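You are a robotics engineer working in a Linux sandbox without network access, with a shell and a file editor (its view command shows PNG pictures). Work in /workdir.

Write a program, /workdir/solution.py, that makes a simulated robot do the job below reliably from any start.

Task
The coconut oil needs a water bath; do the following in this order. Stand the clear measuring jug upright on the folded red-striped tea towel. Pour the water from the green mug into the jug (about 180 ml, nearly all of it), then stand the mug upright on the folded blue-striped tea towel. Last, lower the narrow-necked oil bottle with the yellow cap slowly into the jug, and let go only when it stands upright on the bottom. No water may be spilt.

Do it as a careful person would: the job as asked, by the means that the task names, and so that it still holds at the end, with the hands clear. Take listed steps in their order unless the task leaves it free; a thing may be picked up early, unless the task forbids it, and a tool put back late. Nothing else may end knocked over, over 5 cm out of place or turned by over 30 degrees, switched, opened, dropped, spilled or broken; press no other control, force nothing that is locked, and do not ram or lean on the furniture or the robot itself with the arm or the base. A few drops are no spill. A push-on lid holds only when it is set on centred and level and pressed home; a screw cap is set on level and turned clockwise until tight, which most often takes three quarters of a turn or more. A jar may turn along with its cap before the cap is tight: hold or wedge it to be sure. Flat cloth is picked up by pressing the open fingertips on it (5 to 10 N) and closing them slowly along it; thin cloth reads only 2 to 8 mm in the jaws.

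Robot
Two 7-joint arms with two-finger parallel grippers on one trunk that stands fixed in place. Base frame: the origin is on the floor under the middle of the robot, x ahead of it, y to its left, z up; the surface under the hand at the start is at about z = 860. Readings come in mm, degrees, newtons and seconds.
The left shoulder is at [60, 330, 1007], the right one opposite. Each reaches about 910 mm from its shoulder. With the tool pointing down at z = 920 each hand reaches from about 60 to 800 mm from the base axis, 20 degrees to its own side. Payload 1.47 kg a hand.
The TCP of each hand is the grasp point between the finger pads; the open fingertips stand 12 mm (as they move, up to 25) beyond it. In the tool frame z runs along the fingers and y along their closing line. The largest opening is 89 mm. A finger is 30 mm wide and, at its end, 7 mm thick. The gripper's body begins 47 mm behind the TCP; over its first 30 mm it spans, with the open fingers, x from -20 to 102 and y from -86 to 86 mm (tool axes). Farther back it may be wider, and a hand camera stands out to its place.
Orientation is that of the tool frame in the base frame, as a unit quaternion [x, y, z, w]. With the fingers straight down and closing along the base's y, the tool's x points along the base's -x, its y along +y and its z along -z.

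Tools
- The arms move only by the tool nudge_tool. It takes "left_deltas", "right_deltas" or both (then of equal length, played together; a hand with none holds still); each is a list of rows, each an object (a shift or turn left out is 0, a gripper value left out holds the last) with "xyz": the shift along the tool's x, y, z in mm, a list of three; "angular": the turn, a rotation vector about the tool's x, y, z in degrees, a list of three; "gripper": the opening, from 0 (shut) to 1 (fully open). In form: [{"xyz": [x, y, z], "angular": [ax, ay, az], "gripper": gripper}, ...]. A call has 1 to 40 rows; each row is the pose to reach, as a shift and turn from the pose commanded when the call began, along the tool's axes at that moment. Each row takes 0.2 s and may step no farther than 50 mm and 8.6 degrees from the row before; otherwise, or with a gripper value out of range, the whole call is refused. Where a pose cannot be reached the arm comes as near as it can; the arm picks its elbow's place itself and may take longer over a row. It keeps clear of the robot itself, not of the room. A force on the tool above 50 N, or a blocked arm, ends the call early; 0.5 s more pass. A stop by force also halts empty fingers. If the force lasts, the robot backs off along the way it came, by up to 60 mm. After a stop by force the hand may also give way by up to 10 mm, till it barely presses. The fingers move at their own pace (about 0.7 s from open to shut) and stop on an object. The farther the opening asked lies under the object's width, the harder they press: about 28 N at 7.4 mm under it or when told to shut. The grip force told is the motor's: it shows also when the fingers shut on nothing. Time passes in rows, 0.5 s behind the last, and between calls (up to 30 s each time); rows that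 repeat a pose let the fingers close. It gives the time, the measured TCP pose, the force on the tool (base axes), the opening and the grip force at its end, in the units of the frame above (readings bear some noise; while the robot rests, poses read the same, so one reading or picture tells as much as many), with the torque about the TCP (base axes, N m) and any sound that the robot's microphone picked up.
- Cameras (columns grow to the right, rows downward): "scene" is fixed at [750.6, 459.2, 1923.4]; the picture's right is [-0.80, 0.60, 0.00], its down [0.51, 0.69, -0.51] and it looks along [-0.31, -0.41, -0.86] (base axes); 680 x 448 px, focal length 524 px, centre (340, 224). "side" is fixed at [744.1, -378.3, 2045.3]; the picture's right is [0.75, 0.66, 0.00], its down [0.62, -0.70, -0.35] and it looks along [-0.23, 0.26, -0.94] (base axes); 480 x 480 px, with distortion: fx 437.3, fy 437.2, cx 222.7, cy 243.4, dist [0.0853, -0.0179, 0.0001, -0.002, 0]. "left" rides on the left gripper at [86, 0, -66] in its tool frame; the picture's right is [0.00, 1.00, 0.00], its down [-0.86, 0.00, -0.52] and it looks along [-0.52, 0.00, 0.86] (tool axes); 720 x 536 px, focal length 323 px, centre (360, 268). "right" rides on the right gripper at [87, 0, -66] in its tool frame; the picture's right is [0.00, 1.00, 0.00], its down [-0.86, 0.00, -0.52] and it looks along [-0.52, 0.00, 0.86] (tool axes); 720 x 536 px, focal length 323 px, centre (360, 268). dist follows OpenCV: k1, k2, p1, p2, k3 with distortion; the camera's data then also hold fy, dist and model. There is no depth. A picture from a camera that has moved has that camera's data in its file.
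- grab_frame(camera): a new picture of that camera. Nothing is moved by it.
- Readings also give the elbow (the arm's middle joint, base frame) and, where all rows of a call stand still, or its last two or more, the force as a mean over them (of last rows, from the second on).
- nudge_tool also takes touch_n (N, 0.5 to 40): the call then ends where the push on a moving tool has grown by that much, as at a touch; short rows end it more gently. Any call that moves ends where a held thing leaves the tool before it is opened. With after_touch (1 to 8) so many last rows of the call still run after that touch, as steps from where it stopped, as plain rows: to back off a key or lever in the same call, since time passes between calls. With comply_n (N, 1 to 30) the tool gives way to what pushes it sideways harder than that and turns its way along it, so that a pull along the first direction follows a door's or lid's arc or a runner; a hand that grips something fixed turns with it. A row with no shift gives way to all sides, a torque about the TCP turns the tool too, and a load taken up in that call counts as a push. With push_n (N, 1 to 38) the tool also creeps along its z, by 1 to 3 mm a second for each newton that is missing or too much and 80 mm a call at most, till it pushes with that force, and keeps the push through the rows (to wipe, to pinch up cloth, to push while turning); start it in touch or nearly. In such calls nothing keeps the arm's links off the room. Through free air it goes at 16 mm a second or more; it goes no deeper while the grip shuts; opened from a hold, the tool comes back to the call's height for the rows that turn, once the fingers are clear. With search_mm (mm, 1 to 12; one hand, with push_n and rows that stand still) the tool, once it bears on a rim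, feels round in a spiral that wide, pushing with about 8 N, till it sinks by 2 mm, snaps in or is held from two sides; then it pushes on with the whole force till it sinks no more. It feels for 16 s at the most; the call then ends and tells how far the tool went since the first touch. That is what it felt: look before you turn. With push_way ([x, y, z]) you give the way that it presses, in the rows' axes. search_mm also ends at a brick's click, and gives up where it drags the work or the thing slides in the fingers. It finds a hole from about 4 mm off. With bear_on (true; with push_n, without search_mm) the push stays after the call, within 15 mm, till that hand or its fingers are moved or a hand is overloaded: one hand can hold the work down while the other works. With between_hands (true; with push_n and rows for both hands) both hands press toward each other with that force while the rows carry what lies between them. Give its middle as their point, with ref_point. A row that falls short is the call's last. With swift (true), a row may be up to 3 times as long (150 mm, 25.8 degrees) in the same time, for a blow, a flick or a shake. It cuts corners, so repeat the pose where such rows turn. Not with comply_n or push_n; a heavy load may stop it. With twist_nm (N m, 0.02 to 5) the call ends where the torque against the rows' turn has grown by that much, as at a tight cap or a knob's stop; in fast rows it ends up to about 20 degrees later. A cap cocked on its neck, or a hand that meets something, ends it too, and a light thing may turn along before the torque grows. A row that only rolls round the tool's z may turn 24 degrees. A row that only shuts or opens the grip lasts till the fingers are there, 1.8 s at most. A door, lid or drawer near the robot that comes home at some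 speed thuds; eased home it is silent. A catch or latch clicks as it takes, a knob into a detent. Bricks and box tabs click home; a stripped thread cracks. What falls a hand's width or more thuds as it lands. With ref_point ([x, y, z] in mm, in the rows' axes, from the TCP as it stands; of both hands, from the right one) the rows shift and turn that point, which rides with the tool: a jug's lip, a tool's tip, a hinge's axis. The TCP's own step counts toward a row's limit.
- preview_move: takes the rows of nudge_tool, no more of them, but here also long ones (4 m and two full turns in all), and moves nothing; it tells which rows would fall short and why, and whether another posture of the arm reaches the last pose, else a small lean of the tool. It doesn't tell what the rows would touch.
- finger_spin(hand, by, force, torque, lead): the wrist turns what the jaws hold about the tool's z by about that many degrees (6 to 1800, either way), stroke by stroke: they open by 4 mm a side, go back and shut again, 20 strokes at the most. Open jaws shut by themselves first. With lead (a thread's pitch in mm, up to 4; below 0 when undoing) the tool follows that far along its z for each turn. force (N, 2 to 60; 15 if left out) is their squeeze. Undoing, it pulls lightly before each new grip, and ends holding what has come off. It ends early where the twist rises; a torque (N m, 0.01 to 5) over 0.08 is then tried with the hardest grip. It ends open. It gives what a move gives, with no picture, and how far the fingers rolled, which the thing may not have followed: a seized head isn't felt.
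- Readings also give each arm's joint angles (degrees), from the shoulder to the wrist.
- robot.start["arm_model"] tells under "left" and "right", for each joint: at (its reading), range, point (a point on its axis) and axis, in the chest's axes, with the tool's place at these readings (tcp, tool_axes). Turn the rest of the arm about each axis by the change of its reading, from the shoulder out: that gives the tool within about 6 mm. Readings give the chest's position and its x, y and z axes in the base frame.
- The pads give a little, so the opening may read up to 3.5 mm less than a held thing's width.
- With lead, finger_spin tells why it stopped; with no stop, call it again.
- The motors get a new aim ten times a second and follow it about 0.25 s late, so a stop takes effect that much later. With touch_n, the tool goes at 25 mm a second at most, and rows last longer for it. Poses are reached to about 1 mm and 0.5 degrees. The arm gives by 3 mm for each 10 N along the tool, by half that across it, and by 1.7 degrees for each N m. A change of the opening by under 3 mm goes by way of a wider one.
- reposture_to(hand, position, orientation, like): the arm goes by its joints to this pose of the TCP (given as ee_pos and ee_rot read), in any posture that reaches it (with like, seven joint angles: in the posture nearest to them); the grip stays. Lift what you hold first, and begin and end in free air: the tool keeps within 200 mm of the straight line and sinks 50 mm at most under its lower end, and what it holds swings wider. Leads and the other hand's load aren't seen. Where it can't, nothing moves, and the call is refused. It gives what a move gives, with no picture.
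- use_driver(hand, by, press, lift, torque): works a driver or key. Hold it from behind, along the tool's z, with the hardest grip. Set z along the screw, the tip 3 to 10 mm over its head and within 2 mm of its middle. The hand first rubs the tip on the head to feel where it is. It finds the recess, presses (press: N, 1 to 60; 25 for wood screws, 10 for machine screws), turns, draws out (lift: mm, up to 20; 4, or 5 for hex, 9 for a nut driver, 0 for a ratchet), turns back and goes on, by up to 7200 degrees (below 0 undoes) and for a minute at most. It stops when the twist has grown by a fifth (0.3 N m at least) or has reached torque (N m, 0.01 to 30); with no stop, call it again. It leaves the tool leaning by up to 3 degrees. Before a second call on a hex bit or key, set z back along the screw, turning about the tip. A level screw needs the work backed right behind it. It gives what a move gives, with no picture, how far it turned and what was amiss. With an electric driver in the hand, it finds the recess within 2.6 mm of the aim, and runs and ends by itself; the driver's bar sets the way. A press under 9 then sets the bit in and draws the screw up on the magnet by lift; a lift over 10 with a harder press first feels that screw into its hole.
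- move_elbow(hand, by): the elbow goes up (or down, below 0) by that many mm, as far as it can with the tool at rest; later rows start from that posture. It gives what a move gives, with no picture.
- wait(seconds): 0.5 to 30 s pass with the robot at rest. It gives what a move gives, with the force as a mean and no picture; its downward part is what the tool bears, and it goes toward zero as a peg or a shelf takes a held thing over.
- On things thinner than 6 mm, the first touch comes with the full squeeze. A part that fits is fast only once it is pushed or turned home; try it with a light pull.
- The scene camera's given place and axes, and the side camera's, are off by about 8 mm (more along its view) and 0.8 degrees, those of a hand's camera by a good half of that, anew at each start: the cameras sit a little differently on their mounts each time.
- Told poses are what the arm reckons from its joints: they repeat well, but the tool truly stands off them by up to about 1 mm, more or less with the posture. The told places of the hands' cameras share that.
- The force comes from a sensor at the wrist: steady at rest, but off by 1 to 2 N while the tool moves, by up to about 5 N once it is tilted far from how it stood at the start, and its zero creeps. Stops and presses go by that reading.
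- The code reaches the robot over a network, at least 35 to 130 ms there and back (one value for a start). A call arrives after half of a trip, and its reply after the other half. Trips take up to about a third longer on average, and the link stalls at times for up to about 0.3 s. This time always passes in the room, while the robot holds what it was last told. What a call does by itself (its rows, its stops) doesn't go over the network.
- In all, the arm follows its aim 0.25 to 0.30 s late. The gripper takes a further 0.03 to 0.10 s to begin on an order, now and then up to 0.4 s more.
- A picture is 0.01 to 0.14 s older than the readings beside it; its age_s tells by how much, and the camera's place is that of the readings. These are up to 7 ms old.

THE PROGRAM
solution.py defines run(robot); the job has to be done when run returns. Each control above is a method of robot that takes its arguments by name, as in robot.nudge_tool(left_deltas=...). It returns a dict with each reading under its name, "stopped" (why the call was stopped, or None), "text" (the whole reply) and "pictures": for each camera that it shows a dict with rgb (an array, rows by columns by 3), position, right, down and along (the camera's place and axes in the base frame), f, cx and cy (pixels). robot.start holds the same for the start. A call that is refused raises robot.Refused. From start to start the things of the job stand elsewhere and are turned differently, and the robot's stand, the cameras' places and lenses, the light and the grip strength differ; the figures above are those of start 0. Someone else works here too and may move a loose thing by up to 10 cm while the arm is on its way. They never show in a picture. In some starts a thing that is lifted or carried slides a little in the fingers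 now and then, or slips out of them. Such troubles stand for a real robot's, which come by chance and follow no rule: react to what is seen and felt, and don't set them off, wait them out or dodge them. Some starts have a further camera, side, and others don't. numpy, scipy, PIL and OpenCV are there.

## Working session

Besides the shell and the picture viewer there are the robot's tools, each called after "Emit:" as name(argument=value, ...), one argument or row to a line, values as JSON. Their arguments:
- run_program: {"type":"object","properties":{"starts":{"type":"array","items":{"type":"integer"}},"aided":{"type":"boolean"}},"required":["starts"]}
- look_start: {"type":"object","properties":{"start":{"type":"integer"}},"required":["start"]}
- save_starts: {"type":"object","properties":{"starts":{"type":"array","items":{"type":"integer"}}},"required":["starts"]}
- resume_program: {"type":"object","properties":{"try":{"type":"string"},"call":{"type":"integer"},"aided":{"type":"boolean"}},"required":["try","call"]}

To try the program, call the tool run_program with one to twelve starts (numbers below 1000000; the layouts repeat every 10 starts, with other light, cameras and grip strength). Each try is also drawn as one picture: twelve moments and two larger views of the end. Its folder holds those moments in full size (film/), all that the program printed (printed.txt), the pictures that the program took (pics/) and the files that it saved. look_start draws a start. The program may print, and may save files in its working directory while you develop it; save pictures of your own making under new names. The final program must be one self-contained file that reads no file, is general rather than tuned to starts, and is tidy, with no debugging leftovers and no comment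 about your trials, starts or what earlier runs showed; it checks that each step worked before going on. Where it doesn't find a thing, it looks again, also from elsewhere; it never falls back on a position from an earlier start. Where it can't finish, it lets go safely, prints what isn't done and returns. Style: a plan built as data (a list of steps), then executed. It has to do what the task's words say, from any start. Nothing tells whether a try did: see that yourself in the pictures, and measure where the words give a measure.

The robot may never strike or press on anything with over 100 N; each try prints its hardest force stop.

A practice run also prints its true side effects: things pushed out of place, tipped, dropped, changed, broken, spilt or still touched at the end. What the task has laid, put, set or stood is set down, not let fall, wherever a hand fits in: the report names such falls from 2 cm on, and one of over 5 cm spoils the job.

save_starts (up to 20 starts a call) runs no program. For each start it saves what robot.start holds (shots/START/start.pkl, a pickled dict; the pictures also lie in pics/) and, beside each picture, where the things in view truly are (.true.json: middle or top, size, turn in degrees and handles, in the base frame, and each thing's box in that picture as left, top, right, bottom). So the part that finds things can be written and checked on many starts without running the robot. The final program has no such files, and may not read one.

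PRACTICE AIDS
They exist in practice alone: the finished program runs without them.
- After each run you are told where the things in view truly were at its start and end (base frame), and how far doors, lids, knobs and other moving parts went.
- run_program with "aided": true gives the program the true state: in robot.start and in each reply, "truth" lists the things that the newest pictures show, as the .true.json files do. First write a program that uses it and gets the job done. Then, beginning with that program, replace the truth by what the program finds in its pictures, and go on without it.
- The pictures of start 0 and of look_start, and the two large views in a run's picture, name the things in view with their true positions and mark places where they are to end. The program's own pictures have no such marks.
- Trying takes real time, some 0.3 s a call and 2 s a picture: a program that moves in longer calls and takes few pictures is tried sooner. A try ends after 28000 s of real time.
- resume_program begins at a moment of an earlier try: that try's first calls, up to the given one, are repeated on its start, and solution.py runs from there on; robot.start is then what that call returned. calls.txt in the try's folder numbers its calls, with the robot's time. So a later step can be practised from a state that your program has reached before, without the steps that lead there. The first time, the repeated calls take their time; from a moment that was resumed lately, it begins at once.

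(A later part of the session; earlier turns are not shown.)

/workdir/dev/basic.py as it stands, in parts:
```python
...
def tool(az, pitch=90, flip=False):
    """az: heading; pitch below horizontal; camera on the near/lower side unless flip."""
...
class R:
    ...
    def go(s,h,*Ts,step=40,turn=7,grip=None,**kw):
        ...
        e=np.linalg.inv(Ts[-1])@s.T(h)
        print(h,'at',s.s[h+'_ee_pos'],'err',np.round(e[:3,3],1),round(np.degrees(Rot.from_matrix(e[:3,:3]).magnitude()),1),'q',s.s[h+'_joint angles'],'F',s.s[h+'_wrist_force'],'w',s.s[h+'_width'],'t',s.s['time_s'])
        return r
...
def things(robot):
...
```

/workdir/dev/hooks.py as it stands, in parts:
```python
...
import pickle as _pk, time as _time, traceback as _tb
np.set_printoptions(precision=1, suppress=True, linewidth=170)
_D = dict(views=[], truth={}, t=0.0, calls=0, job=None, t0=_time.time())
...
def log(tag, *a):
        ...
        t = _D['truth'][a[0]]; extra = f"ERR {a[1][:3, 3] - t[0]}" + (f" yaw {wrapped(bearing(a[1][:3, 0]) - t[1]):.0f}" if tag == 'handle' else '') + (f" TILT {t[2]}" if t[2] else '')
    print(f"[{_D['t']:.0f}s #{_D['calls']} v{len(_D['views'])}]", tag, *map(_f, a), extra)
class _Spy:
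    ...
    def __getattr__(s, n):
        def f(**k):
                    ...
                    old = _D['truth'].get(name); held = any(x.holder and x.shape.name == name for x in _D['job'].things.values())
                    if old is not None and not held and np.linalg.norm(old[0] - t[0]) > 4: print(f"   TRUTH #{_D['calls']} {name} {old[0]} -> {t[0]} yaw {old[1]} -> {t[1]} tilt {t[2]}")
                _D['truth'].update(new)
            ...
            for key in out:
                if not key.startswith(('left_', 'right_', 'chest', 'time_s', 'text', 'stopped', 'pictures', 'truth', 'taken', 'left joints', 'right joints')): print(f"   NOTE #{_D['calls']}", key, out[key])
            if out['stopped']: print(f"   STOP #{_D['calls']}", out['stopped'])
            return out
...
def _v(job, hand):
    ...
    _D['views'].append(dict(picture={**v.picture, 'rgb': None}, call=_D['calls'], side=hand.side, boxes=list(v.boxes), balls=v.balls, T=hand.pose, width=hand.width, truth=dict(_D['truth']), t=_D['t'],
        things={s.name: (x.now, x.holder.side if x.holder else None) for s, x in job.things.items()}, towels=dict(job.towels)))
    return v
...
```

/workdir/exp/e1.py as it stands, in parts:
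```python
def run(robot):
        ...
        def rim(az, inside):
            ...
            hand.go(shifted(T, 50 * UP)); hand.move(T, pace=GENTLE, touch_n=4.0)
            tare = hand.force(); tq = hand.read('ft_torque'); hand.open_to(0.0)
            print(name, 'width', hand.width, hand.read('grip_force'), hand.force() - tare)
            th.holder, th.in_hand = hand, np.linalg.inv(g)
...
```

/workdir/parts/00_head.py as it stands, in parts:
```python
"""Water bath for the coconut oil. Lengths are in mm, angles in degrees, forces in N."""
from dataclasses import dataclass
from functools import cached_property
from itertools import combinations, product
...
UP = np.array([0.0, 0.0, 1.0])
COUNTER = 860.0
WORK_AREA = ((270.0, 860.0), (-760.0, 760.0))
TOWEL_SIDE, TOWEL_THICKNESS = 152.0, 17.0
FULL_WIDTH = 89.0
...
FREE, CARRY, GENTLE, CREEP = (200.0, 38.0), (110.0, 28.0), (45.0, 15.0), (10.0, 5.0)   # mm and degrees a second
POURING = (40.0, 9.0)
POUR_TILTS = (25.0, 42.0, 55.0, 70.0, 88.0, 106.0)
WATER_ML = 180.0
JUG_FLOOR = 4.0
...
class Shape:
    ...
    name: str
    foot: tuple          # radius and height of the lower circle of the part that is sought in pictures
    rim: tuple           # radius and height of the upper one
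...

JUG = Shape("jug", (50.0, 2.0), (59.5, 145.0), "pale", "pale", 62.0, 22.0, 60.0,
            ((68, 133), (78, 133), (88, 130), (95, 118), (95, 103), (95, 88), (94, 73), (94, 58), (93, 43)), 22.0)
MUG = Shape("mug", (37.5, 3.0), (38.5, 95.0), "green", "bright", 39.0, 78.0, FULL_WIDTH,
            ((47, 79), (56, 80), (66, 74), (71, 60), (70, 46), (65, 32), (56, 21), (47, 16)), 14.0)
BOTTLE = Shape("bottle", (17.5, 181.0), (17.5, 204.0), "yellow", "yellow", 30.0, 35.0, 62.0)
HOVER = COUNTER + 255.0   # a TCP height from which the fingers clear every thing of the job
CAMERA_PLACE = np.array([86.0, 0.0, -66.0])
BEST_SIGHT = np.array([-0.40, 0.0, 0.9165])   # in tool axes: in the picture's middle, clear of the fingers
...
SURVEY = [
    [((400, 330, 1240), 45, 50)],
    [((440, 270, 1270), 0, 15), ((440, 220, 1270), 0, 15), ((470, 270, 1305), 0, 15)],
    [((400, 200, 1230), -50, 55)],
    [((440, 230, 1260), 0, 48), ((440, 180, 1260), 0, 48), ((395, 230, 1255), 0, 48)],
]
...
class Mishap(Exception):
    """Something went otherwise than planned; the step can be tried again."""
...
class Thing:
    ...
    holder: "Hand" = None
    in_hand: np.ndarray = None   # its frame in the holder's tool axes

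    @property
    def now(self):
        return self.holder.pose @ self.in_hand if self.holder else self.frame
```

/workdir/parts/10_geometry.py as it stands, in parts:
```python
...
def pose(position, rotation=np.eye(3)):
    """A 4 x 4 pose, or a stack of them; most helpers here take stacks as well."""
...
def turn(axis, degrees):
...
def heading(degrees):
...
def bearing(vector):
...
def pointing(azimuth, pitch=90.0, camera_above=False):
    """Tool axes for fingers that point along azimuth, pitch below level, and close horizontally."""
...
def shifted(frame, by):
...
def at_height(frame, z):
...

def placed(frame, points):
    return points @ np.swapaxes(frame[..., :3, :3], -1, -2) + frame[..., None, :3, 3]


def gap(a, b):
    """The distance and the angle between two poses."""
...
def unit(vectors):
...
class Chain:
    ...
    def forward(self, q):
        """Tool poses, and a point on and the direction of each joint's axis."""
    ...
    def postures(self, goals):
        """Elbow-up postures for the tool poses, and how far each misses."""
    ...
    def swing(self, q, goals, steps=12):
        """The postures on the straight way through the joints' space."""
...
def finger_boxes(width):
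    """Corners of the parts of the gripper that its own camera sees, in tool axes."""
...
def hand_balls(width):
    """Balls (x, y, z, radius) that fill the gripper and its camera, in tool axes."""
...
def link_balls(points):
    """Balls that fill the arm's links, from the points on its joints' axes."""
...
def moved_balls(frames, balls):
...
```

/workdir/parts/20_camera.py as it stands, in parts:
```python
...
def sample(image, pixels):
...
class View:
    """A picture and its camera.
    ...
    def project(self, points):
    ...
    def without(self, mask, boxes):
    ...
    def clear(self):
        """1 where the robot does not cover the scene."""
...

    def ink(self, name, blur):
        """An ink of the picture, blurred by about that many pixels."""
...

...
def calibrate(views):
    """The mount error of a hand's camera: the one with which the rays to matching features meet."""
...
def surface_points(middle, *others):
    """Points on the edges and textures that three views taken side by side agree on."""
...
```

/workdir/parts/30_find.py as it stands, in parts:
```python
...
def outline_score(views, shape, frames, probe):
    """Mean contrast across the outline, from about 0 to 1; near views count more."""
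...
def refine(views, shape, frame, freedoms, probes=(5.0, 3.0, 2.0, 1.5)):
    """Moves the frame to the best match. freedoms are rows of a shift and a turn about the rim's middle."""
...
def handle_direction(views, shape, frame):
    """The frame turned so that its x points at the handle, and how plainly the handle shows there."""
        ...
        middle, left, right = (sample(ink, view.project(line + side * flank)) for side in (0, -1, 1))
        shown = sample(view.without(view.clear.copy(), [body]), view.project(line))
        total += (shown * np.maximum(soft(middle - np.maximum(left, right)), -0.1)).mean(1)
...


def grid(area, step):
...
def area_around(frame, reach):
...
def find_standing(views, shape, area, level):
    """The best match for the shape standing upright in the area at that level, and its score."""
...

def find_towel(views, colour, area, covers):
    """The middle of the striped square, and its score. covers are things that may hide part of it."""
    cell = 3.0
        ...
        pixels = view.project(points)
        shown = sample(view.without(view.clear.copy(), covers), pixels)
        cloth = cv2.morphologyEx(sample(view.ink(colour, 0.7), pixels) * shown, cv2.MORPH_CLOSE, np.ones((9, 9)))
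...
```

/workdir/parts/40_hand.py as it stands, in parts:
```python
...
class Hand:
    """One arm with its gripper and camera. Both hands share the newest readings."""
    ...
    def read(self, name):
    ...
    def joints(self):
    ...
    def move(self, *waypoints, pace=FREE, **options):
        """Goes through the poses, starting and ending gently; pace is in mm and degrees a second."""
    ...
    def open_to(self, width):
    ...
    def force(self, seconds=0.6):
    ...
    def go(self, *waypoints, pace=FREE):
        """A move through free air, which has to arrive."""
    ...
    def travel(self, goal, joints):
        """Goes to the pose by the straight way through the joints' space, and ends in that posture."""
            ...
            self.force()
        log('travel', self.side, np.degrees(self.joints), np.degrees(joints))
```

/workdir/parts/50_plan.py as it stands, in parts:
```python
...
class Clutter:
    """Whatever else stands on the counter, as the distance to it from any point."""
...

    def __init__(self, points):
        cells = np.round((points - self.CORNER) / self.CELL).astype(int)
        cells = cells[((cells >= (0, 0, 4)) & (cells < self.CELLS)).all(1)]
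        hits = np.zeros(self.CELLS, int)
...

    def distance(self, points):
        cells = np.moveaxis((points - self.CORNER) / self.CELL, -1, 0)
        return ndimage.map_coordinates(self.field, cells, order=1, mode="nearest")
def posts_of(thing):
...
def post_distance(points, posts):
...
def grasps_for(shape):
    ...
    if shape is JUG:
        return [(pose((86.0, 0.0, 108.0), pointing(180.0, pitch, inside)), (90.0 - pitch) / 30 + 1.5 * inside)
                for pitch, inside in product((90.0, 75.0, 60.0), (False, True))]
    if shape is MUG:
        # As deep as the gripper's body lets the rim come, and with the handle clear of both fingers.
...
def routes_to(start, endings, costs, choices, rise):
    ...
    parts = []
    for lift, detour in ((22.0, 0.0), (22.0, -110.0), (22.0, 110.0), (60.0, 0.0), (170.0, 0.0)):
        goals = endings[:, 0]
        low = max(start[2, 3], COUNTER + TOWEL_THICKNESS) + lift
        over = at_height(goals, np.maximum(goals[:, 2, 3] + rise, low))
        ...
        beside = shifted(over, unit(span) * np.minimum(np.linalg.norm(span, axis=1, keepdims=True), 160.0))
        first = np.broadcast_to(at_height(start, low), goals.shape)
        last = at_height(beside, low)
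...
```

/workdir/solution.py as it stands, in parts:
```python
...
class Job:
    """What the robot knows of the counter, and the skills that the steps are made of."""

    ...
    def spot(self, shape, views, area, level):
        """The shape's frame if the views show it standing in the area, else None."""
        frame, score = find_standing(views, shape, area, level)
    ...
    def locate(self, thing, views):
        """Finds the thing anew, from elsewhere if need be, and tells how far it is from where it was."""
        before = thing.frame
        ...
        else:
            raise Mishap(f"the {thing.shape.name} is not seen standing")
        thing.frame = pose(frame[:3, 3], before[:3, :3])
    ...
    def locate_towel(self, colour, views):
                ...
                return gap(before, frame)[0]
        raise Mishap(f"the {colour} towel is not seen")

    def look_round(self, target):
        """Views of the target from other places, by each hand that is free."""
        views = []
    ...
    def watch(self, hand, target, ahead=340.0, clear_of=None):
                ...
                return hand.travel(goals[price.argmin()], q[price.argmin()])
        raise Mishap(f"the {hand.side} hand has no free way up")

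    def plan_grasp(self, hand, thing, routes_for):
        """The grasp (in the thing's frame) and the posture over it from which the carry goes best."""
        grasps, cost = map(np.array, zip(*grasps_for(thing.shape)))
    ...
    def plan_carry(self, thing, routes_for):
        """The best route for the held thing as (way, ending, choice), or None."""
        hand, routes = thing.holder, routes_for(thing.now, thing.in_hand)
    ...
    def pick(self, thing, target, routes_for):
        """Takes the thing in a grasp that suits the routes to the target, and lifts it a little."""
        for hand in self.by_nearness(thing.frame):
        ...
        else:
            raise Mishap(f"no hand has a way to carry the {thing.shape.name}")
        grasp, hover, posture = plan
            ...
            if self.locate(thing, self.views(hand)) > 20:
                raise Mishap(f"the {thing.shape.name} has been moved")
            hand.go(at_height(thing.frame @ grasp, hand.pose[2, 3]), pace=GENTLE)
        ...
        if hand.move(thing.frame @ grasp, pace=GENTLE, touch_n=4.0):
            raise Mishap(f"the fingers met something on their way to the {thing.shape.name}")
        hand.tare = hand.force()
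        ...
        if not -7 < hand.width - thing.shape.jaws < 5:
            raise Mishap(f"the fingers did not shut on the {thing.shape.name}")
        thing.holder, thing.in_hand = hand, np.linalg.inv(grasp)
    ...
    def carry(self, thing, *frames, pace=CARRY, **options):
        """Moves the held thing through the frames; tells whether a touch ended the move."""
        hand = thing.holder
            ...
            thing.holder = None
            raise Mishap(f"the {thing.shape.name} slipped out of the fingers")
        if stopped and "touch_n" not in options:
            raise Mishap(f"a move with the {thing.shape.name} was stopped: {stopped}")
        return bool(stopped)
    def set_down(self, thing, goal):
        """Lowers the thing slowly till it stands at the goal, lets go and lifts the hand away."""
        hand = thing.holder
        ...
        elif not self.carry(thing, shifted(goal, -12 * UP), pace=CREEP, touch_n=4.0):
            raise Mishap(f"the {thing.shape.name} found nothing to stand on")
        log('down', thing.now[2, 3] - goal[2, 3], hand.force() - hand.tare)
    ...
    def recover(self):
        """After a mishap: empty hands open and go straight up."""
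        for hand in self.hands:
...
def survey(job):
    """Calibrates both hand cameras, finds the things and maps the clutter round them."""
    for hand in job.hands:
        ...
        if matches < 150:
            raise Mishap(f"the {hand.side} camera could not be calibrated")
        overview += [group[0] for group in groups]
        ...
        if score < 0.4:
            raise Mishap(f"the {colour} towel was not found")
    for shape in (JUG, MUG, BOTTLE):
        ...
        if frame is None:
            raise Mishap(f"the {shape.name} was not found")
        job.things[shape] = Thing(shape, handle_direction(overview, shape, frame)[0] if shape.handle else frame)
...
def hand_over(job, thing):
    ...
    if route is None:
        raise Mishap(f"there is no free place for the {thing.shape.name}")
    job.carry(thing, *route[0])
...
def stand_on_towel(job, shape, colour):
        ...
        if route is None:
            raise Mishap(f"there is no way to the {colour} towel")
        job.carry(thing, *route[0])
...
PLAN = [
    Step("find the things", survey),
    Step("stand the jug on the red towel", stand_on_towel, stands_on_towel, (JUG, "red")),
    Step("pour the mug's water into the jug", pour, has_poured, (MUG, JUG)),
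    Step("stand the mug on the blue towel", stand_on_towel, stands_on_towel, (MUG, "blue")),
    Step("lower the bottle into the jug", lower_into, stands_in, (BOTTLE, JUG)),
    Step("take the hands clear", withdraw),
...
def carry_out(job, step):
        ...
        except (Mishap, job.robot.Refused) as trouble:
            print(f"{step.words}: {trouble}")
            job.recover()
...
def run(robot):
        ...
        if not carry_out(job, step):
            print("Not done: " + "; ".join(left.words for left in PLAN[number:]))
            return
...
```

View /workdir/viz/a.png

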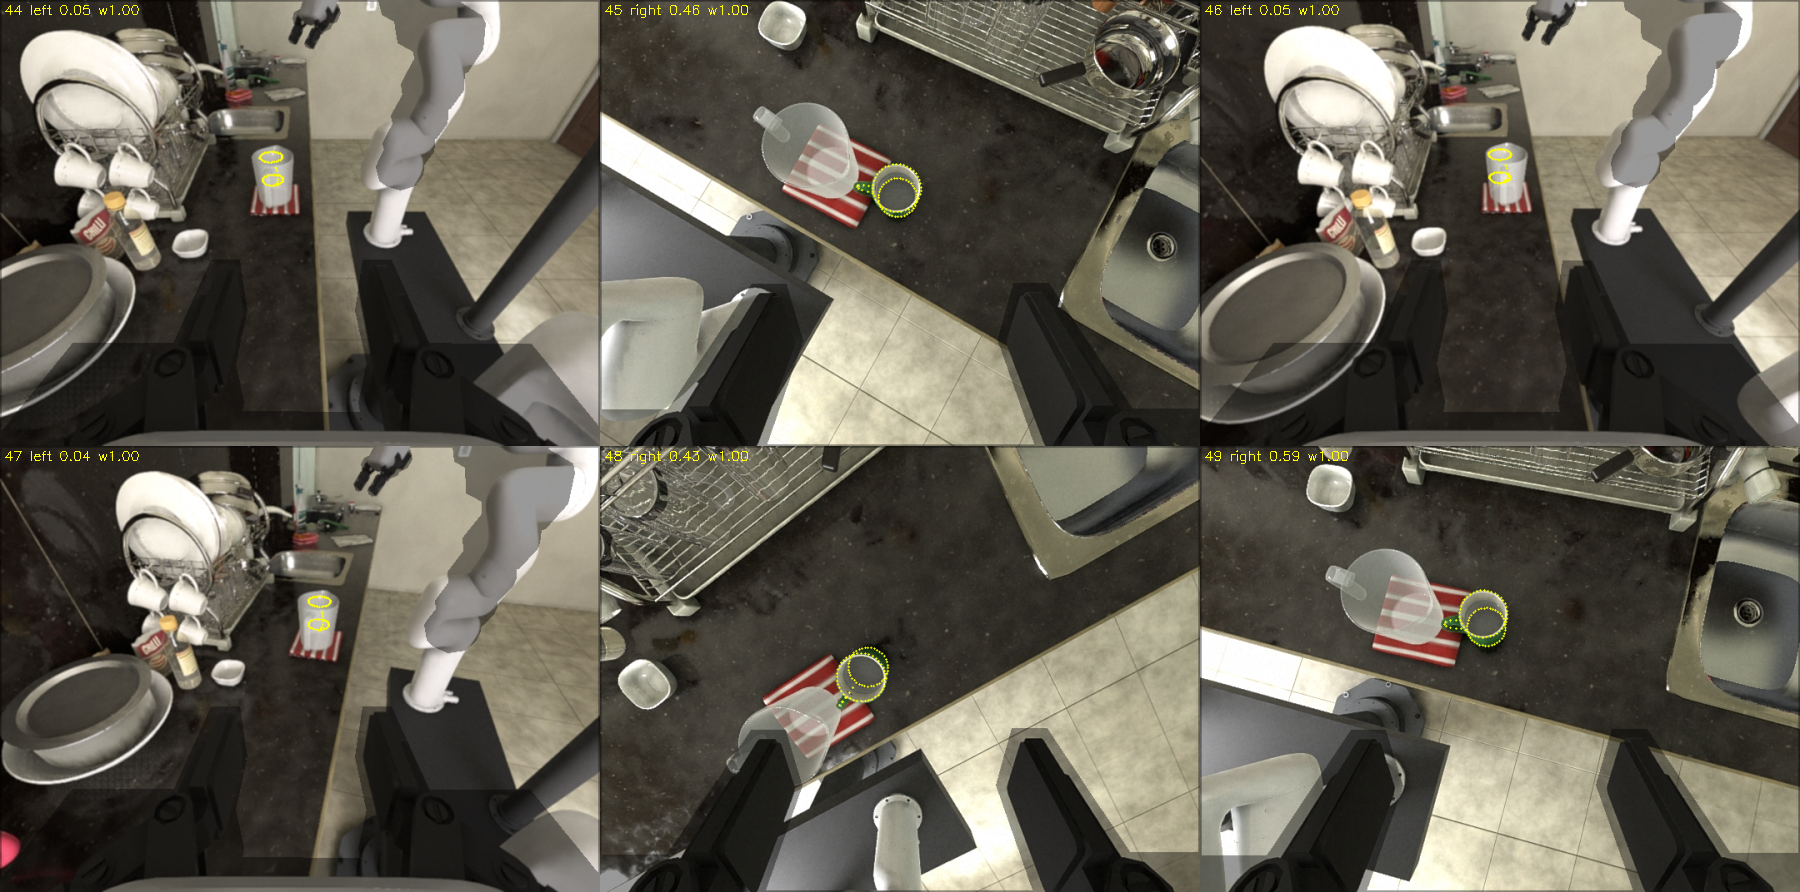

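```bash
cd /workdir && cp -r parts parts_v1 && python3 - <<'EOF'
import re
def sub(f, a, b, n=1):
    s = open(f).read(); assert s.count(a) >= 1, (f, a); open(f, 'w').write(s.replace(a, b) if n == 0 else s.replace(a, b, n))
H='parts/00_head.py'
sub(H, 'from dataclasses import dataclass\n', 'from collections import Counter\nfrom copy import copy\nfrom dataclasses import dataclass\n')
sub(H, '"pale", "pale", 62.0, 22.0, 60.0,', '"pale", "pale", 62.0, 6.0, 44.0,')
sub(H, '''    in_hand: np.ndarray = None   # its frame in the holder's tool axes
''', '''    in_hand: np.ndarray = None   # its frame in the holder's tool axes
    gripped: np.ndarray = None   # the same, as it was when the fingers shut
    seen: bool = True            # whether a picture has shown it standing since it was last handled
''')
C='parts/20_camera.py'
sub(C, '''    def ink(self, name, blur):''', '''    def behind(self, covers):
        """The same view, with more of it covered."""
        view = copy(self)
        view.clear = self.without(self.clear.copy(), covers)
        return view

    def ink(self, name, blur):''')
F='parts/30_find.py'
sub(F, '''        shown = sample(view.without(view.clear.copy(), [body]), view.project(line))''', '''        shown = sample(view.behind([body]).clear, view.project(line))''')
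sub(F, '''def find_towel(views, colour, area, covers):
    """The middle of the striped square, and its score. covers are things that may hide part of it."""''', '''def find_held(views, shape, frame, tool):
    """The best match for a shape that may have slid or swung between the finger pads, and its score."""
    axes = tool[:3, :3].T @ frame[:3, :3]
    freedoms = [(*axes[0], 0, 0, 0), (*axes[2], 0, 0, 0), (0, 0, 0, *axes[1])]
    swings = (0.0, -8.0, 8.0, -16.0, 16.0, -28.0, 28.0)
    if not shape.handle:   # too little of it is sought to tell a swing
        freedoms, swings = freedoms[:2], swings[:1]
    frames = np.array([shifted(tool @ pose(np.zeros(3), turn(np.eye(3)[1], swing)) @ np.linalg.inv(tool) @ frame,
                               -UP * slide) for slide, swing in product(np.arange(0.0, 31.0, 5.0), swings)])
    likeliest = np.argsort(-outline_score(views, shape, frames, 4.0))[:3]
    return max((refine(views, shape, frames[each], freedoms, (4.0, 2.5, 1.5)) for each in {0, *likeliest}),
               key=lambda each: each[1])


def find_towel(views, colour, area):
    """The middle of the striped square, and its score."""''')
sub(F, "shown = sample(view.without(view.clear.copy(), covers), pixels)", "shown = sample(view.clear, pixels)")
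sub('parts/40_hand.py', "        log('travel', self.side, np.degrees(self.joints), np.degrees(joints))\n", "")
P='parts/50_plan.py'
sub(P, '''        return [(pose((86.0, 0.0, 108.0), pointing(180.0, pitch, inside)), (90.0 - pitch) / 30 + 1.5 * inside)
                for pitch, inside in product((90.0, 75.0, 60.0), (False, True))]
''', '''        # A pinch along the flared wall, away from the handle and the spout.
        flare = np.degrees(np.arctan((shape.rim[0] - shape.foot[0]) / shape.height))
        return [(pose(56.0 * heading(at) + 122.0 * UP,
                      turn(heading(at + 90.0), flare) @ pointing(at + way, pitch, True)), (90.0 - pitch) / 10)
                for at, way, pitch in product((-135, -112, -90, -67, -45, 45, 67, 90, 112, 135), (-90, 90), (90, 70))]
''')
sub(P, '''    def __init__(self, points):
        cells''', '''    def __init__(self, points):
        self.points = points
        cells''')
sub(P, '''    def distance(self, points):
        cells = np.moveaxis''', '''    def without(self, things):
        return Clutter(self.points[post_distance(self.points, sum(map(posts_of, things), [])) > 18])

    def distance(self, points):
        cells = np.moveaxis''')
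sub(P, "((22.0, 0.0), (22.0, -110.0), (22.0, 110.0), (60.0, 0.0), (170.0, 0.0))", "((26.0, 0.0), (26.0, -110.0), (26.0, 110.0), (60.0, 0.0), (170.0, 0.0))")
EOF
cat > parts/60_job.py <<'EOF'


# ---------------------------------------------------------------- the robot at the counter

class Job:
    """What the robot knows of the counter, and the skills that the steps are made of."""

    def __init__(self, robot):
        self.robot = robot
        readings = dict(robot.start)
        self.hands = [Hand(robot, side, readings) for side in ("left", "right")]
        self.things, self.towels, self.clutter = {}, {}, None
        self.nearest = None   # the least x at which something was seen lying on the counter
        self.poured, self.looked_over = 0.0, False

    def other(self, hand):
        return self.hands[self.hands[0] is hand]

    def held(self):
        return [thing for thing in self.things.values() if thing.holder]

    def free_hands(self):
        return [hand for hand in self.hands if all(thing.holder is not hand for thing in self.held())]

    # ------------------------------------------------------------ seeing

    def view(self, hand):
        picture = self.robot.grab_frame(camera=hand.side)["pictures"][hand.side]
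        other = self.other(hand)
        balls = np.vstack([link_balls(other.chain.forward(other.joints[None])[1])[0] * (1, 1, 1, 0.85),
                           moved_balls(other.pose, hand_balls(other.width))])
        return View(picture, hand.mount, [placed(hand.pose, part) for part in finger_boxes(hand.width)], balls)

    def views(self):
        return [self.view(hand) for hand in self.hands]

    def masked(self, views, sought=None):
        """The views, less what other things hide of the sought one, or of the counter."""
        def hides(thing, view):
            if sought is None or thing is sought:
                return sought is None
            ranges = [np.linalg.norm((each.now[:3, 3] - view.origin)[:2]) for each in (thing, sought)]
            return bool(thing.holder) or ranges[0] < ranges[1] - 50

        return [view.behind([placed(thing.now, thing.shape.hull) for thing in self.things.values()
                             if hides(thing, view)]) for view in views]

    def level_at(self, frame):
        on_towel = any(np.abs(placed(np.linalg.inv(towel), frame[None, :3, 3])[0, :2]).max() < TOWEL_SIDE / 2
                       for towel in self.towels.values())
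        return COUNTER + TOWEL_THICKNESS * on_towel

    def spot(self, shape, views, area, level):
        """The shape's frame if the views show it standing in the area, else None."""
        frame, score = find_standing(views, shape, area, level)
        if abs(self.level_at(frame) - level) > 10:
            frame, score = find_standing(views, shape, area_around(frame, 40), self.level_at(frame))
        log('spot', shape.name, frame, score)
        return frame if score > 0.42 else None

    def locate(self, thing, views):
        """Finds the thing anew, from elsewhere if need be, and tells how far it is from where it was."""
        before, thing.seen = thing.frame, False
        for reach, sight in ((135, lambda: views), (220, lambda: self.look_round(before))):
            seen = self.masked(sight(), thing)
            frame = self.spot(thing.shape, seen, area_around(before, reach), before[2, 3])
            if frame is not None:
                break
        else:
            raise Mishap(f"the {thing.shape.name} is not seen standing")
        thing.frame, thing.seen = pose(frame[:3, 3], before[:3, :3]), True
        if thing.shape.handle:
            turned, score = handle_direction(seen, thing.shape, thing.frame)
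            log('handle', thing.shape.name, turned, score)
            if score > 0.2:
                thing.frame = turned
        distance, angle = gap(before, thing.frame)
        if distance > 20:
            self.clutter = self.clutter.without([thing])
        return distance + angle / 2

    def locate_towel(self, colour, views):
        """Tells whether the towel has been moved; if it seems so, it is measured anew from several places."""
        before = self.towels[colour]
        frame, score = find_towel(self.masked(views), colour, area_around(before, 120))
        log('towel', colour, frame, score)
        if score > 0.2 and gap(before, frame)[0] < (18 if score > 0.5 else 28):
            return False
        frame, score = find_towel(self.masked(views + self.look_round(before)), colour, area_around(before, 200))
        log('towel', colour, frame, score)
        if score < 0.2:
            raise Mishap(f"the {colour} towel is not seen")
        self.towels[colour] = frame
        return gap(before, frame)[0] > 12

    def look_round(self, target):
        """Views of the target from other places, by each hand that is free."""
        views = []
        for hand in self.free_hands():
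            for ahead in (440.0, 300.0):
                self.watch(hand, target, *(thing.now for thing in self.held()), ahead=ahead)
                views.append(self.view(hand))
        return views

    def check_grip(self, thing, view=None):
        """Measures where the thing now sits between the fingers, and tells how far it has slid."""
        hand = thing.holder
        frame, score = find_held([view or self.view(hand)], thing.shape, thing.now, hand.pose)
        log('before', thing)
        if score > 0.3:
            thing.in_hand = np.linalg.inv(hand.pose) @ frame
        log('grip', thing, score, np.array(gap(thing.gripped, thing.in_hand)))
        return max(gap(thing.gripped, thing.in_hand))

    # ------------------------------------------------------------ moving

    def rehearsal(self, hand, width, *but):
        other = self.other(hand)
        balls = np.vstack([link_balls(other.chain.forward(other.joints[None])[1])[0, 3::2],
                           moved_balls(other.pose, np.array([(0, 0, -30, 75), (20, 0, -110, 85.0)]))])
        posts = [(x, y, radius, z - radius, z + radius) for x, y, z, radius in balls] + [STAND]
        posts += [post for thing in self.things.values() if thing.shape not in but and thing.holder is not hand
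                  for post in posts_of(thing)]
        return Rehearsal(hand.chain, width, self.clutter, posts)

    def watch(self, hand, target, *clear_of, ahead=340.0):
        """Takes the empty hand up, to its own side of the frames given, and turns its camera on the target."""
        least = np.clip(max([hand.outward * frame[1, 3] + 340 for frame in clear_of], default=0), 300, 560)
        goals = np.array([pose((ahead, hand.outward * side, 1280.0), pointing(azimuth, pitch, True)) for side, azimuth, pitch
                          in product(np.arange(least, 561, 130), range(-90, 91, 15), (10.0, 25.0, 40.0, 55.0, 70.0))])
        sight = unit(placed(np.linalg.inv(goals), target[None, :3, 3] + 70 * UP)[:, 0] - CAMERA_PLACE)
        slant = np.degrees(np.arccos(-(goals[:, 2, :3] * sight).sum(1)))
        q, miss = hand.chain.postures(goals)
        cost = (np.degrees(np.arccos(sight @ BEST_SIGHT)) + np.abs(slant - 35)) / 10 + 0.5 * np.abs(q[:, ::2]).sum(1) + miss
        likeliest = np.argsort(cost)[:80]
        goals, q, cost = goals[likeliest], q[likeliest], cost[likeliest]
        if hand.pose[2, 3] < HOVER - 10:
            hand.go(at_height(hand.pose, HOVER))
        for lift in (0.0, 70.0, 70.0):
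            hand.go(shifted(hand.pose, UP * lift))
            price = cost + self.rehearsal(hand, FULL_WIDTH).swing(hand.joints, q)
            if np.isfinite(price.min()):
                return hand.travel(goals[price.argmin()], q[price.argmin()])
        raise Mishap(f"the {hand.side} hand has no free way up")

    def plan_grasp(self, hand, thing, routes_for):
        """The grasp (in the thing's frame) and the posture over it from which the carry goes best."""
        grasps, cost = map(np.array, zip(*grasps_for(thing.shape)))
        tools = thing.frame @ grasps
        hovers = at_height(tools, np.maximum(tools[:, 2, 3] + 70, HOVER))
        high, miss = hand.chain.postures(hovers)
        cost = np.where(miss < 1.0, cost, np.inf) + self.rehearsal(hand, thing.shape.opening).swing(hand.joints, high)
        low, cost = self.rehearsal(hand, thing.shape.opening, thing.shape).follow(high, cost, tools[:, None])
        usable = [(number, routes_for(thing.frame, np.linalg.inv(grasps[number])))
                  for number in np.argsort(cost) if np.isfinite(cost[number])]
        usable = [each for each in usable if each[1] is not None][:16]
        if not usable:
            return None
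        options = [(low[number], cost[number], np.linalg.inv(grasps[number]), routes) for number, routes in usable]
        price, option, route = price_routes(self.rehearsal(hand, thing.shape.jaws, thing.shape), thing.shape, options)
        best = usable[option][0]
        log('grasp', hand.side, thing.shape.name, len(usable), price, tools[best], usable[option][1].choice[route])
        return (grasps[best], hovers[best], high[best]) if np.isfinite(price) else None

    def plan_carry(self, thing, routes_for):
        """The best route for the held thing as (way, ending, choice), or None."""
        hand, routes = thing.holder, routes_for(thing.now, thing.in_hand)
        if routes is None:
            return None
        price, _, best = price_routes(self.rehearsal(hand, hand.width), thing.shape,
                                      [(hand.joints, 0.0, thing.in_hand, routes)])
        log('carry', price, routes.choice[best], routes.way[best][0][2, 3])
        return (routes.way[best], routes.ending[best], routes.choice[best]) if np.isfinite(price) else None

    # ------------------------------------------------------------ handling

    def pick(self, thing, target, routes_for):
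        """Takes the thing in a grasp that suits the routes to the target, and lifts it a little."""
        for other in self.held():
            self.put_aside(other)
        self.looked_over = False
        for hand in sorted(self.hands, key=lambda each: np.linalg.norm(each.chain.shoulder - thing.frame[:3, 3])):
            self.watch(self.other(hand), target, target, thing.frame)
            self.watch(hand, thing.frame)
            self.locate(thing, self.views())
            plan = self.plan_grasp(hand, thing, routes_for)
            if plan:
                break
        else:
            raise Mishap(f"no hand has a way to carry the {thing.shape.name}")
        grasp, hover, posture = plan
        hand.open_to(thing.shape.opening)
        hand.travel(hover, posture)
        above = thing.shape.height - grasp[2, 3] + 40
        for height in [above] * int(hover[2, 3] - thing.frame[2, 3] - grasp[2, 3] > above + 20) + [0.0]:
            if self.locate(thing, [self.view(hand)]) > 20:
                raise Mishap(f"the {thing.shape.name} has been moved")
            hand.go(at_height(thing.frame @ grasp, hand.pose[2, 3]), pace=GENTLE)
            if height:
                hand.go(shifted(thing.frame @ grasp, UP * height), pace=CARRY)
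        if hand.move(thing.frame @ grasp, pace=GENTLE, touch_n=4.0):
            raise Mishap(f"the fingers met something on their way to the {thing.shape.name}")
        hand.tare = hand.force()
        hand.open_to(0.0)
        log('closed', hand.width, hand.read('grip_force'), hand.read('wrist_force'), hand.read('ft_torque'))
        if abs(hand.width - thing.shape.jaws) > min(6.0, 0.6 * thing.shape.jaws):
            raise Mishap(f"the fingers did not shut on the {thing.shape.name}")
        thing.holder, thing.seen = hand, False
        thing.in_hand = thing.gripped = np.linalg.inv(grasp)
        self.carry(thing, shifted(thing.now, 25 * UP), pace=GENTLE)
        log('weight', hand.tare - hand.force(), hand.read('ft_torque'))
        if self.check_grip(thing) > 10:
            self.set_down(thing, thing.frame)
            raise Mishap(f"the {thing.shape.name} slid in the fingers")

    def carry(self, thing, *frames, pace=CARRY, **options):
        """Moves the held thing through the frames; tells whether a touch ended the move."""
        hand = thing.holder
        stopped = hand.move(*(frame @ np.linalg.inv(thing.in_hand) for frame in frames), pace=pace, **options)
        if stopped:
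            hand.force()
        log('carried', bool(stopped), hand.width, thing)
        if hand.width < 0.45 * thing.shape.jaws:
            thing.frame, thing.holder = upright(at_height(thing.now, self.level_at(thing.now))), None
            raise Mishap(f"the {thing.shape.name} slipped out of the fingers")
        if stopped and "touch_n" not in options:
            raise Mishap(f"a move with the {thing.shape.name} was stopped: {stopped}")
        return bool(stopped)

    def set_down(self, thing, goal):
        """Lowers the thing slowly till it stands at the goal, lets go and lifts the hand away."""
        hand, top = thing.holder, thing.now[2, 3]
        self.carry(thing, at_height(goal, top), pace=GENTLE, touch_n=8.0)
        hanging = hand.force()[2]
        if not self.carry(thing, at_height(goal, min(top, goal[2, 3] + 10)), pace=GENTLE, touch_n=4.0):
            hanging = hand.force()[2]
            self.carry(thing, shifted(goal, -10 * UP), pace=CREEP, touch_n=3.0)
        for _ in range(8):
            if hand.force()[2] > hanging + 1.2:
                break
            self.carry(thing, shifted(thing.now, -0.8 * UP), pace=CREEP)
        else:
            raise Mishap(f"the {thing.shape.name} found nothing to stand on")
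        self.check_grip(thing)
        log('down', thing.now[2, 3] - goal[2, 3], hand.force()[2] - hanging)
        if thing.now[2, 3] > goal[2, 3] + 9 or gap(thing.now, upright(thing.now))[1] > 7:
            self.carry(thing, shifted(thing.now, 20 * UP), pace=GENTLE)
            raise Mishap(f"the {thing.shape.name} touched down too early or aslant")
        thing.frame, thing.holder = upright(at_height(thing.now, goal[2, 3])), None
        hand.open_to(thing.shape.opening)
        hand.go(shifted(hand.pose, 65 * UP), pace=GENTLE)
        hand.go(at_height(hand.pose, max(hand.pose[2, 3], HOVER)))

    def put_aside(self, thing):
        """Stands the held thing on bare counter, where both hands reach it."""
        hand = thing.holder
        spots = grid(((self.nearest, 640.0), (-280.0, 281.0)), 35.0).reshape(-1, 2)
        spots = np.column_stack([spots, np.full(len(spots), COUNTER)])
        room = self.rehearsal(hand, hand.width).room(np.column_stack([spots + 30 * UP, np.zeros(len(spots))]))
        for towel in self.towels.values():
            room = np.minimum(room, np.abs(placed(np.linalg.inv(towel), spots)[:, :2]).max(1) - TOWEL_SIDE / 2 + 25)
        reach = np.max([np.linalg.norm(spots - each.chain.shoulder, axis=1) for each in self.hands], axis=0)
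        cost = np.where(room > 85, reach / 100 - room.clip(0, 150) / 30, np.inf)
        best = np.argsort(cost)[:12]
        route = self.plan_carry(thing, lambda start, _: standing_routes(start, spots[best], cost[best], 26.0))
        if route is None:
            raise Mishap(f"there is no free place for the {thing.shape.name}")
        self.carry(thing, *route[0])
        self.check_grip(thing)
        self.set_down(thing, route[1][0])

    def recover(self):
        """After a mishap: empty hands open and go straight up."""
        for hand in self.free_hands():
            if hand.pose[2, 3] < HOVER + 30:
                hand.open_to(min(max(hand.width + 10, JUG.opening), FULL_WIDTH))
                hand.move(at_height(hand.pose, max(hand.pose[2, 3] + 60, HOVER)), pace=CARRY)
EOF
cat > parts/70_steps.py <<'EOF'


# ---------------------------------------------------------------- the steps

def survey(job):
    """Calibrates both hand cameras, finds the things and maps the clutter round them."""
    for hand in job.hands:
        goal = pose((400.0, hand.outward * 380, 1290.0), pointing(0.0, 60.0, True))
        hand.travel(goal, hand.chain.postures(goal[None])[0][0])
    overview, points = [], []
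    for hand in job.hands:
        rest, groups = hand.pose, []
        for group in SURVEY:
            groups.append([])
            for (x, y, z), azimuth, pitch in group:
                hand.go(pose((x, hand.outward * y, z), pointing(hand.outward * azimuth, pitch, True)))
                groups[-1].append(job.view(hand))
        hand.go(rest)
        hand.mount, matches = calibrate(sum(groups, []))
        log('mount', hand.mount, matches)
        if matches < 150:
            raise Mishap(f"the {hand.side} camera could not be calibrated")
        overview += [group[0] for group in groups]
        points += [surface_points(*group) for group in groups if len(group) == 3]
    for colour in ("red", "blue"):
        job.towels[colour], score = find_towel(overview, colour, WORK_AREA)
        log('towel', colour, job.towels[colour], score)
        if score < 0.4:
            raise Mishap(f"the {colour} towel was not found")
    for shape in (JUG, MUG, BOTTLE):
        frame = job.spot(shape, overview, WORK_AREA, COUNTER)
        if frame is None:
            raise Mishap(f"the {shape.name} was not found")
        job.things[shape] = Thing(shape, handle_direction(overview, shape, frame)[0] if shape.handle else frame)
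    job.nearest = min(frame[0, 3] for frame in [*job.towels.values(), *(thing.frame for thing in job.things.values())])
    job.clutter = Clutter(np.vstack(points)).without(job.things.values())
    log('points', job.clutter.points)


def has_surveyed(job):
    return job.clutter is not None


def stand_on_towel(job, shape, colour):
    thing = job.things[shape]

    def routes_for(start, _):
        return standing_routes(start, [job.towels[colour][:3, 3]], [0.0], 26.0)

    if thing.holder:
        job.check_grip(thing)
        if job.plan_carry(thing, routes_for) is None:
            job.put_aside(thing)
    if not thing.holder:
        job.pick(thing, job.towels[colour], routes_for)
    job.locate_towel(colour, job.views())
    route = job.plan_carry(thing, routes_for)
    if route is None:
        raise Mishap(f"there is no way to the {colour} towel")
    job.carry(thing, *route[0])
    views = job.views()
    job.check_grip(thing, views[job.hands.index(thing.holder)])
    if job.locate_towel(colour, views):
        raise Mishap(f"the {colour} towel has been moved")
    job.set_down(thing, route[1][0])
    job.locate(thing, job.views())


def stands_on_towel(job, shape, colour):
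    thing = job.things[shape]
    return thing.seen and gap(thing.frame, job.towels[colour])[0] < 30


def bring_over(job, thing, vessel, routes_for):
    """Takes the thing to above the vessel, and gives the route that it came by."""
    if not thing.holder:
        job.pick(thing, vessel.frame, routes_for)
    watcher = job.other(thing.holder)
    if job.locate(vessel, [job.view(watcher)]) < 20:
        route = job.plan_carry(thing, routes_for)
        if route is None:
            job.put_aside(thing)
            raise Mishap(f"there is no way for the {thing.shape.name} to the {vessel.shape.name}")
        job.carry(thing, *route[0][:-1])
        job.check_grip(thing)
        job.carry(thing, *route[0][-2:])
        if job.locate(vessel, job.views()) < 20:
            job.check_grip(thing)
            return route
    raise Mishap(f"the {vessel.shape.name} has been moved")


def pour(job, source, vessel):
    mug, jug = job.things[source], job.things[vessel]
    way, _, choice = bring_over(job, mug, jug, lambda start, in_hand: pouring_routes(start, in_hand, jug.frame))
    hand, frames = mug.holder, pouring_frames(jug.frame, *choice, (0.0, *POUR_TILTS))
    job.carry(mug, frames[0], pace=GENTLE)
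    full = hand.force(1.5)
    job.carry(mug, *frames[1:3], pace=GENTLE)
    for frame in frames[3:]:
        job.carry(mug, frame, pace=POURING)
        log('pouring', hand.force() - full)
        log('snap', job)
    log('pouring', hand.force(3.0) - full)
    job.carry(mug, *frames[-2::-1])
    job.poured += (hand.force(1.5) - full)[2] / 0.00981
    log('poured', job.poured)
    job.carry(mug, *way[:1:-1])


def has_poured(job, source, vessel):
    return job.poured > 0.85 * WATER_ML


def lower_into(job, shape, vessel):
    bottle, jug = job.things[shape], job.things[vessel]

    def routes_for(start, _):
        return standing_routes(start, [jug.frame[:3, 3] + UP * JUG_FLOOR], [0.0], JUG.height + 28, range(-90, 91, 30))

    _, ending, _ = bring_over(job, bottle, jug, routes_for)
    job.set_down(bottle, pose(jug.frame[:3, 3] + UP * JUG_FLOOR, ending[0][:3, :3]))
    job.locate(bottle, job.views())


def stands_in(job, shape, vessel):
    bottle, jug = job.things[shape], job.things[vessel]
    return bottle.seen and gap(bottle.frame, jug.frame)[0] < 25


def look_over(job):
    """Takes the hands clear and looks whether everything still stands where it was put."""
    for hand in job.hands:
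        job.watch(hand, min((thing.frame for thing in job.things.values()),
                            key=lambda frame: np.linalg.norm(frame[:3, 3] - hand.chain.shoulder)))
    views = job.views()
    for thing in job.things.values():
        job.locate(thing, views)
    for colour in job.towels:
        job.locate_towel(colour, views)
    job.looked_over = True


def has_looked_over(job):
    return job.looked_over


@dataclass(frozen=True)
class Step:
    words: str
    do: callable
    holds: callable
    on: tuple = ()


PLAN = [
    Step("find the things", survey, has_surveyed),
    Step("stand the jug on the red towel", stand_on_towel, stands_on_towel, (JUG, "red")),
    Step("pour the mug's water into the jug", pour, has_poured, (MUG, JUG)),
    Step("stand the mug on the blue towel", stand_on_towel, stands_on_towel, (MUG, "blue")),
    Step("lower the bottle into the jug", lower_into, stands_in, (BOTTLE, JUG)),
    Step("take the hands clear and look it all over", look_over, has_looked_over),
]


def run(robot):
    """Works on the first step of the plan that does not hold, until all of them do."""
    job, tries = Job(robot), Counter()
    while step := next((step for step in PLAN if not step.holds(job, *step.on)), None):
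        tries[step] += 1
        if tries[step] > 6:
            print("Not done: " + "; ".join(left.words for left in PLAN[PLAN.index(step):]))
            return
        try:
            log('STEP', step.words)
            step.do(job, *step.on)
        except (Mishap, robot.Refused) as trouble:
            print(f"{step.words}: {trouble}")
            job.recover()
    print("All is done.")
EOF
python3 - <<'EOF'
def sub(f, a, b):
    s = open(f).read(); assert s.count(a) >= 1, (f, a); open(f, 'w').write(s.replace(a, b, 1))
sub('/workdir/parts/00_head.py', "CAMERA_PLACE =", "STAND = (-20.0, 0.0, 40.0, 0.0, 2000.0)   # the robot's own post: x, y, radius, bottom, top\nCAMERA_PLACE =")
sub('/workdir/parts/10_geometry.py', "def placed(frame, points):", '''def upright(frame):
    return pose(frame[:3, 3], turn(UP, bearing(frame[:3, 0])))


def placed(frame, points):''')
sub('/workdir/parts/50_plan.py', "first = np.broadcast_to(at_height(start, low), goals.shape)", "first = np.broadcast_to(upright(at_height(start, low)), goals.shape)")
sub('/workdir/parts/50_plan.py', "low = max(start[2, 3], COUNTER + TOWEL_THICKNESS) + lift", "low = max(start[2, 3], COUNTER + TOWEL_THICKNESS + lift)")
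h='/workdir/dev/hooks.py'
s=open(h).read()
s=s.replace("np.set_printoptions", "_print, _LOG = print, open('log.txt', 'w')\ndef _w(*a): _print(*a, file=_LOG, flush=True)\ndef print(*a): _print(*a); _w('>>>', *a)\nnp.set_printoptions",1)
s=s.replace('print(f"[{_D', '_w(f"[{_D').replace('print(f"   TRUTH', '_w(f"   TRUTH').replace('print(f"   NOTE', '_w(f"   NOTE').replace('''print(f"   STOP #{_D['calls']}", out['stopped'])''', '''_w(f"   STOP #{_D['calls']}", out['stopped'].replace("the force on the tool changed by as much as was asked; the commanded pose now lies on the row's line, as far along as the tool got", 'touch'))''')
s=s.replace("towels=dict(job.towels)))", "towels=dict(job.towels), gripped={s.name: x.gripped for s, x in job.things.items()}))")
open(h,'w').write(s)
EOF
./build.sh
```

```text
1351 solution.py
```

Emit:
run_program(
  starts=[2,1],
  aided=true,
)

```text
start 2: the program ran to its end; ended at 350 s after 229 calls; force stops 0; side effects: mug green is still touched; picture: runs/009_start2/film.png
truly, at the start (base frame, mm): measuring jug middle [429.0, 136.0, 932.0], turned 88.0 degrees; folded tea towel middle [425.0, -177.0, 868.0], turned 179.0 degrees; mug middle [439.0, -470.0, 907.0], turned 109.0 degrees; folded tea towel middle [498.0, 428.0, 868.0], turned -39.0 degrees; oil bottle middle [730.0, -97.0, 960.0], turned -86.0 degrees; jug top [428.0, 121.0, 864.0], turned 88.0 degrees; oil bottle cap middle [730.0, -97.0, 1055.0], turned -86.0 degrees; tea cup middle [737.0, -212.0, 1068.0], turned -176.0 degrees; small dip bowl middle [625.0, -136.0, 879.0], turned -84.0 degrees
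truly, at the end (base frame, mm): measuring jug middle [426.0, -165.0, 949.0], turned 89.0 degrees; folded tea towel middle [426.0, -181.0, 868.0], turned 179.0 degrees; mug middle [430.0, 28.0, 938.0], turned -54.0 degrees; folded tea towel middle [498.0, 428.0, 868.0], turned -39.0 degrees; oil bottle middle [730.0, -97.0, 960.0], turned -86.0 degrees; jug top [426.0, -180.0, 881.0], turned 89.0 degrees; small dip bowl middle [625.0, -136.0, 879.0], turned -84.0 degrees; oil bottle cap middle [730.0, -97.0, 1055.0], turned -86.0 degrees; aluminium pot lid middle [818.0, 99.0, 983.0], turned -90.0 degrees; aluminium pot middle [818.0, 102.0, 927.0], turned -90.0 degrees; wide serving bowl middle [818.0, 102.0, 895.0], turned -90.0 degrees; tea cup middle [748.0, -199.0, 968.0], turned -176.0 degrees; tea cup middle [737.0, -212.0, 1068.0], turned -176.0 degrees; chilli packet middle [829.0, -118.0, 929.0], turned -96.0 degrees
pour the mug's water into the jug: the jug has been moved
stand the mug on the blue towel: the mug touched down too early or aslant
stand the mug on the blue towel: the mug touched down too early or aslant
stand the mug on the blue towel: the mug touched down too early or aslant
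stand the mug on the blue towel: the mug touched down too early or aslant
stand the mug on the blue towel: the mug touched down too early or aslant
stand the mug on the blue towel: the mug touched down too early or aslant
Not done: stand the mug on the blue towel; lower the bottle into the jug; take the hands clear and look it all over
real 992 cpu 28

start 1: the program ran to its end; ended at 186 s after 120 calls; force stops 0; side effects: none; picture: runs/009_start1/film.png
truly, at the start (base frame, mm): measuring jug middle [591.0, 88.0, 932.0], turned -91.0 degrees; folded tea towel middle [460.0, -182.0, 868.0], turned 94.0 degrees; mug middle [408.0, -505.0, 907.0], turned 140.0 degrees; folded tea towel middle [549.0, 308.0, 868.0], turned 151.0 degrees; oil bottle middle [659.0, -60.0, 960.0], turned -13.0 degrees; jug top [591.0, 103.0, 864.0], turned -91.0 degrees; oil bottle cap middle [659.0, -60.0, 1055.0], turned -13.0 degrees
truly, at the end (base frame, mm): measuring jug middle [591.0, 88.0, 932.0], turned -91.0 degrees; folded tea towel middle [460.0, -182.0, 868.0], turned 94.0 degrees; mug middle [408.0, -505.0, 907.0], turned 140.0 degrees; folded tea towel middle [549.0, 308.0, 868.0], turned 151.0 degrees; oil bottle middle [659.0, -60.0, 960.0], turned -13.0 degrees; jug top [591.0, 103.0, 864.0], turned -91.0 degrees; oil bottle cap middle [659.0, -60.0, 1055.0], turned -13.0 degrees; aluminium pot lid middle [868.0, 49.0, 983.0], turned -90.0 degrees; aluminium pot middle [868.0, 52.0, 927.0], turned -90.0 degrees; small dip bowl middle [675.0, -186.0, 879.0], turned -84.0 degrees; wide serving bowl middle [868.0, 52.0, 895.0], turned -90.0 degrees
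stand the jug on the red towel: the jug has been moved
stand the jug on the red towel: the jug has been moved
stand the jug on the red towel: the jug has been moved
stand the jug on the red towel: the jug has been moved
stand the jug on the red towel: the jug has been moved
stand the jug on the red towel: the jug has been moved
Not done: stand the jug on the red towel; pour the mug's water into the jug; stand the mug on the blue towel; lower the bottle into the jug; take the hands clear and look it all over
real 310 cpu 22
```

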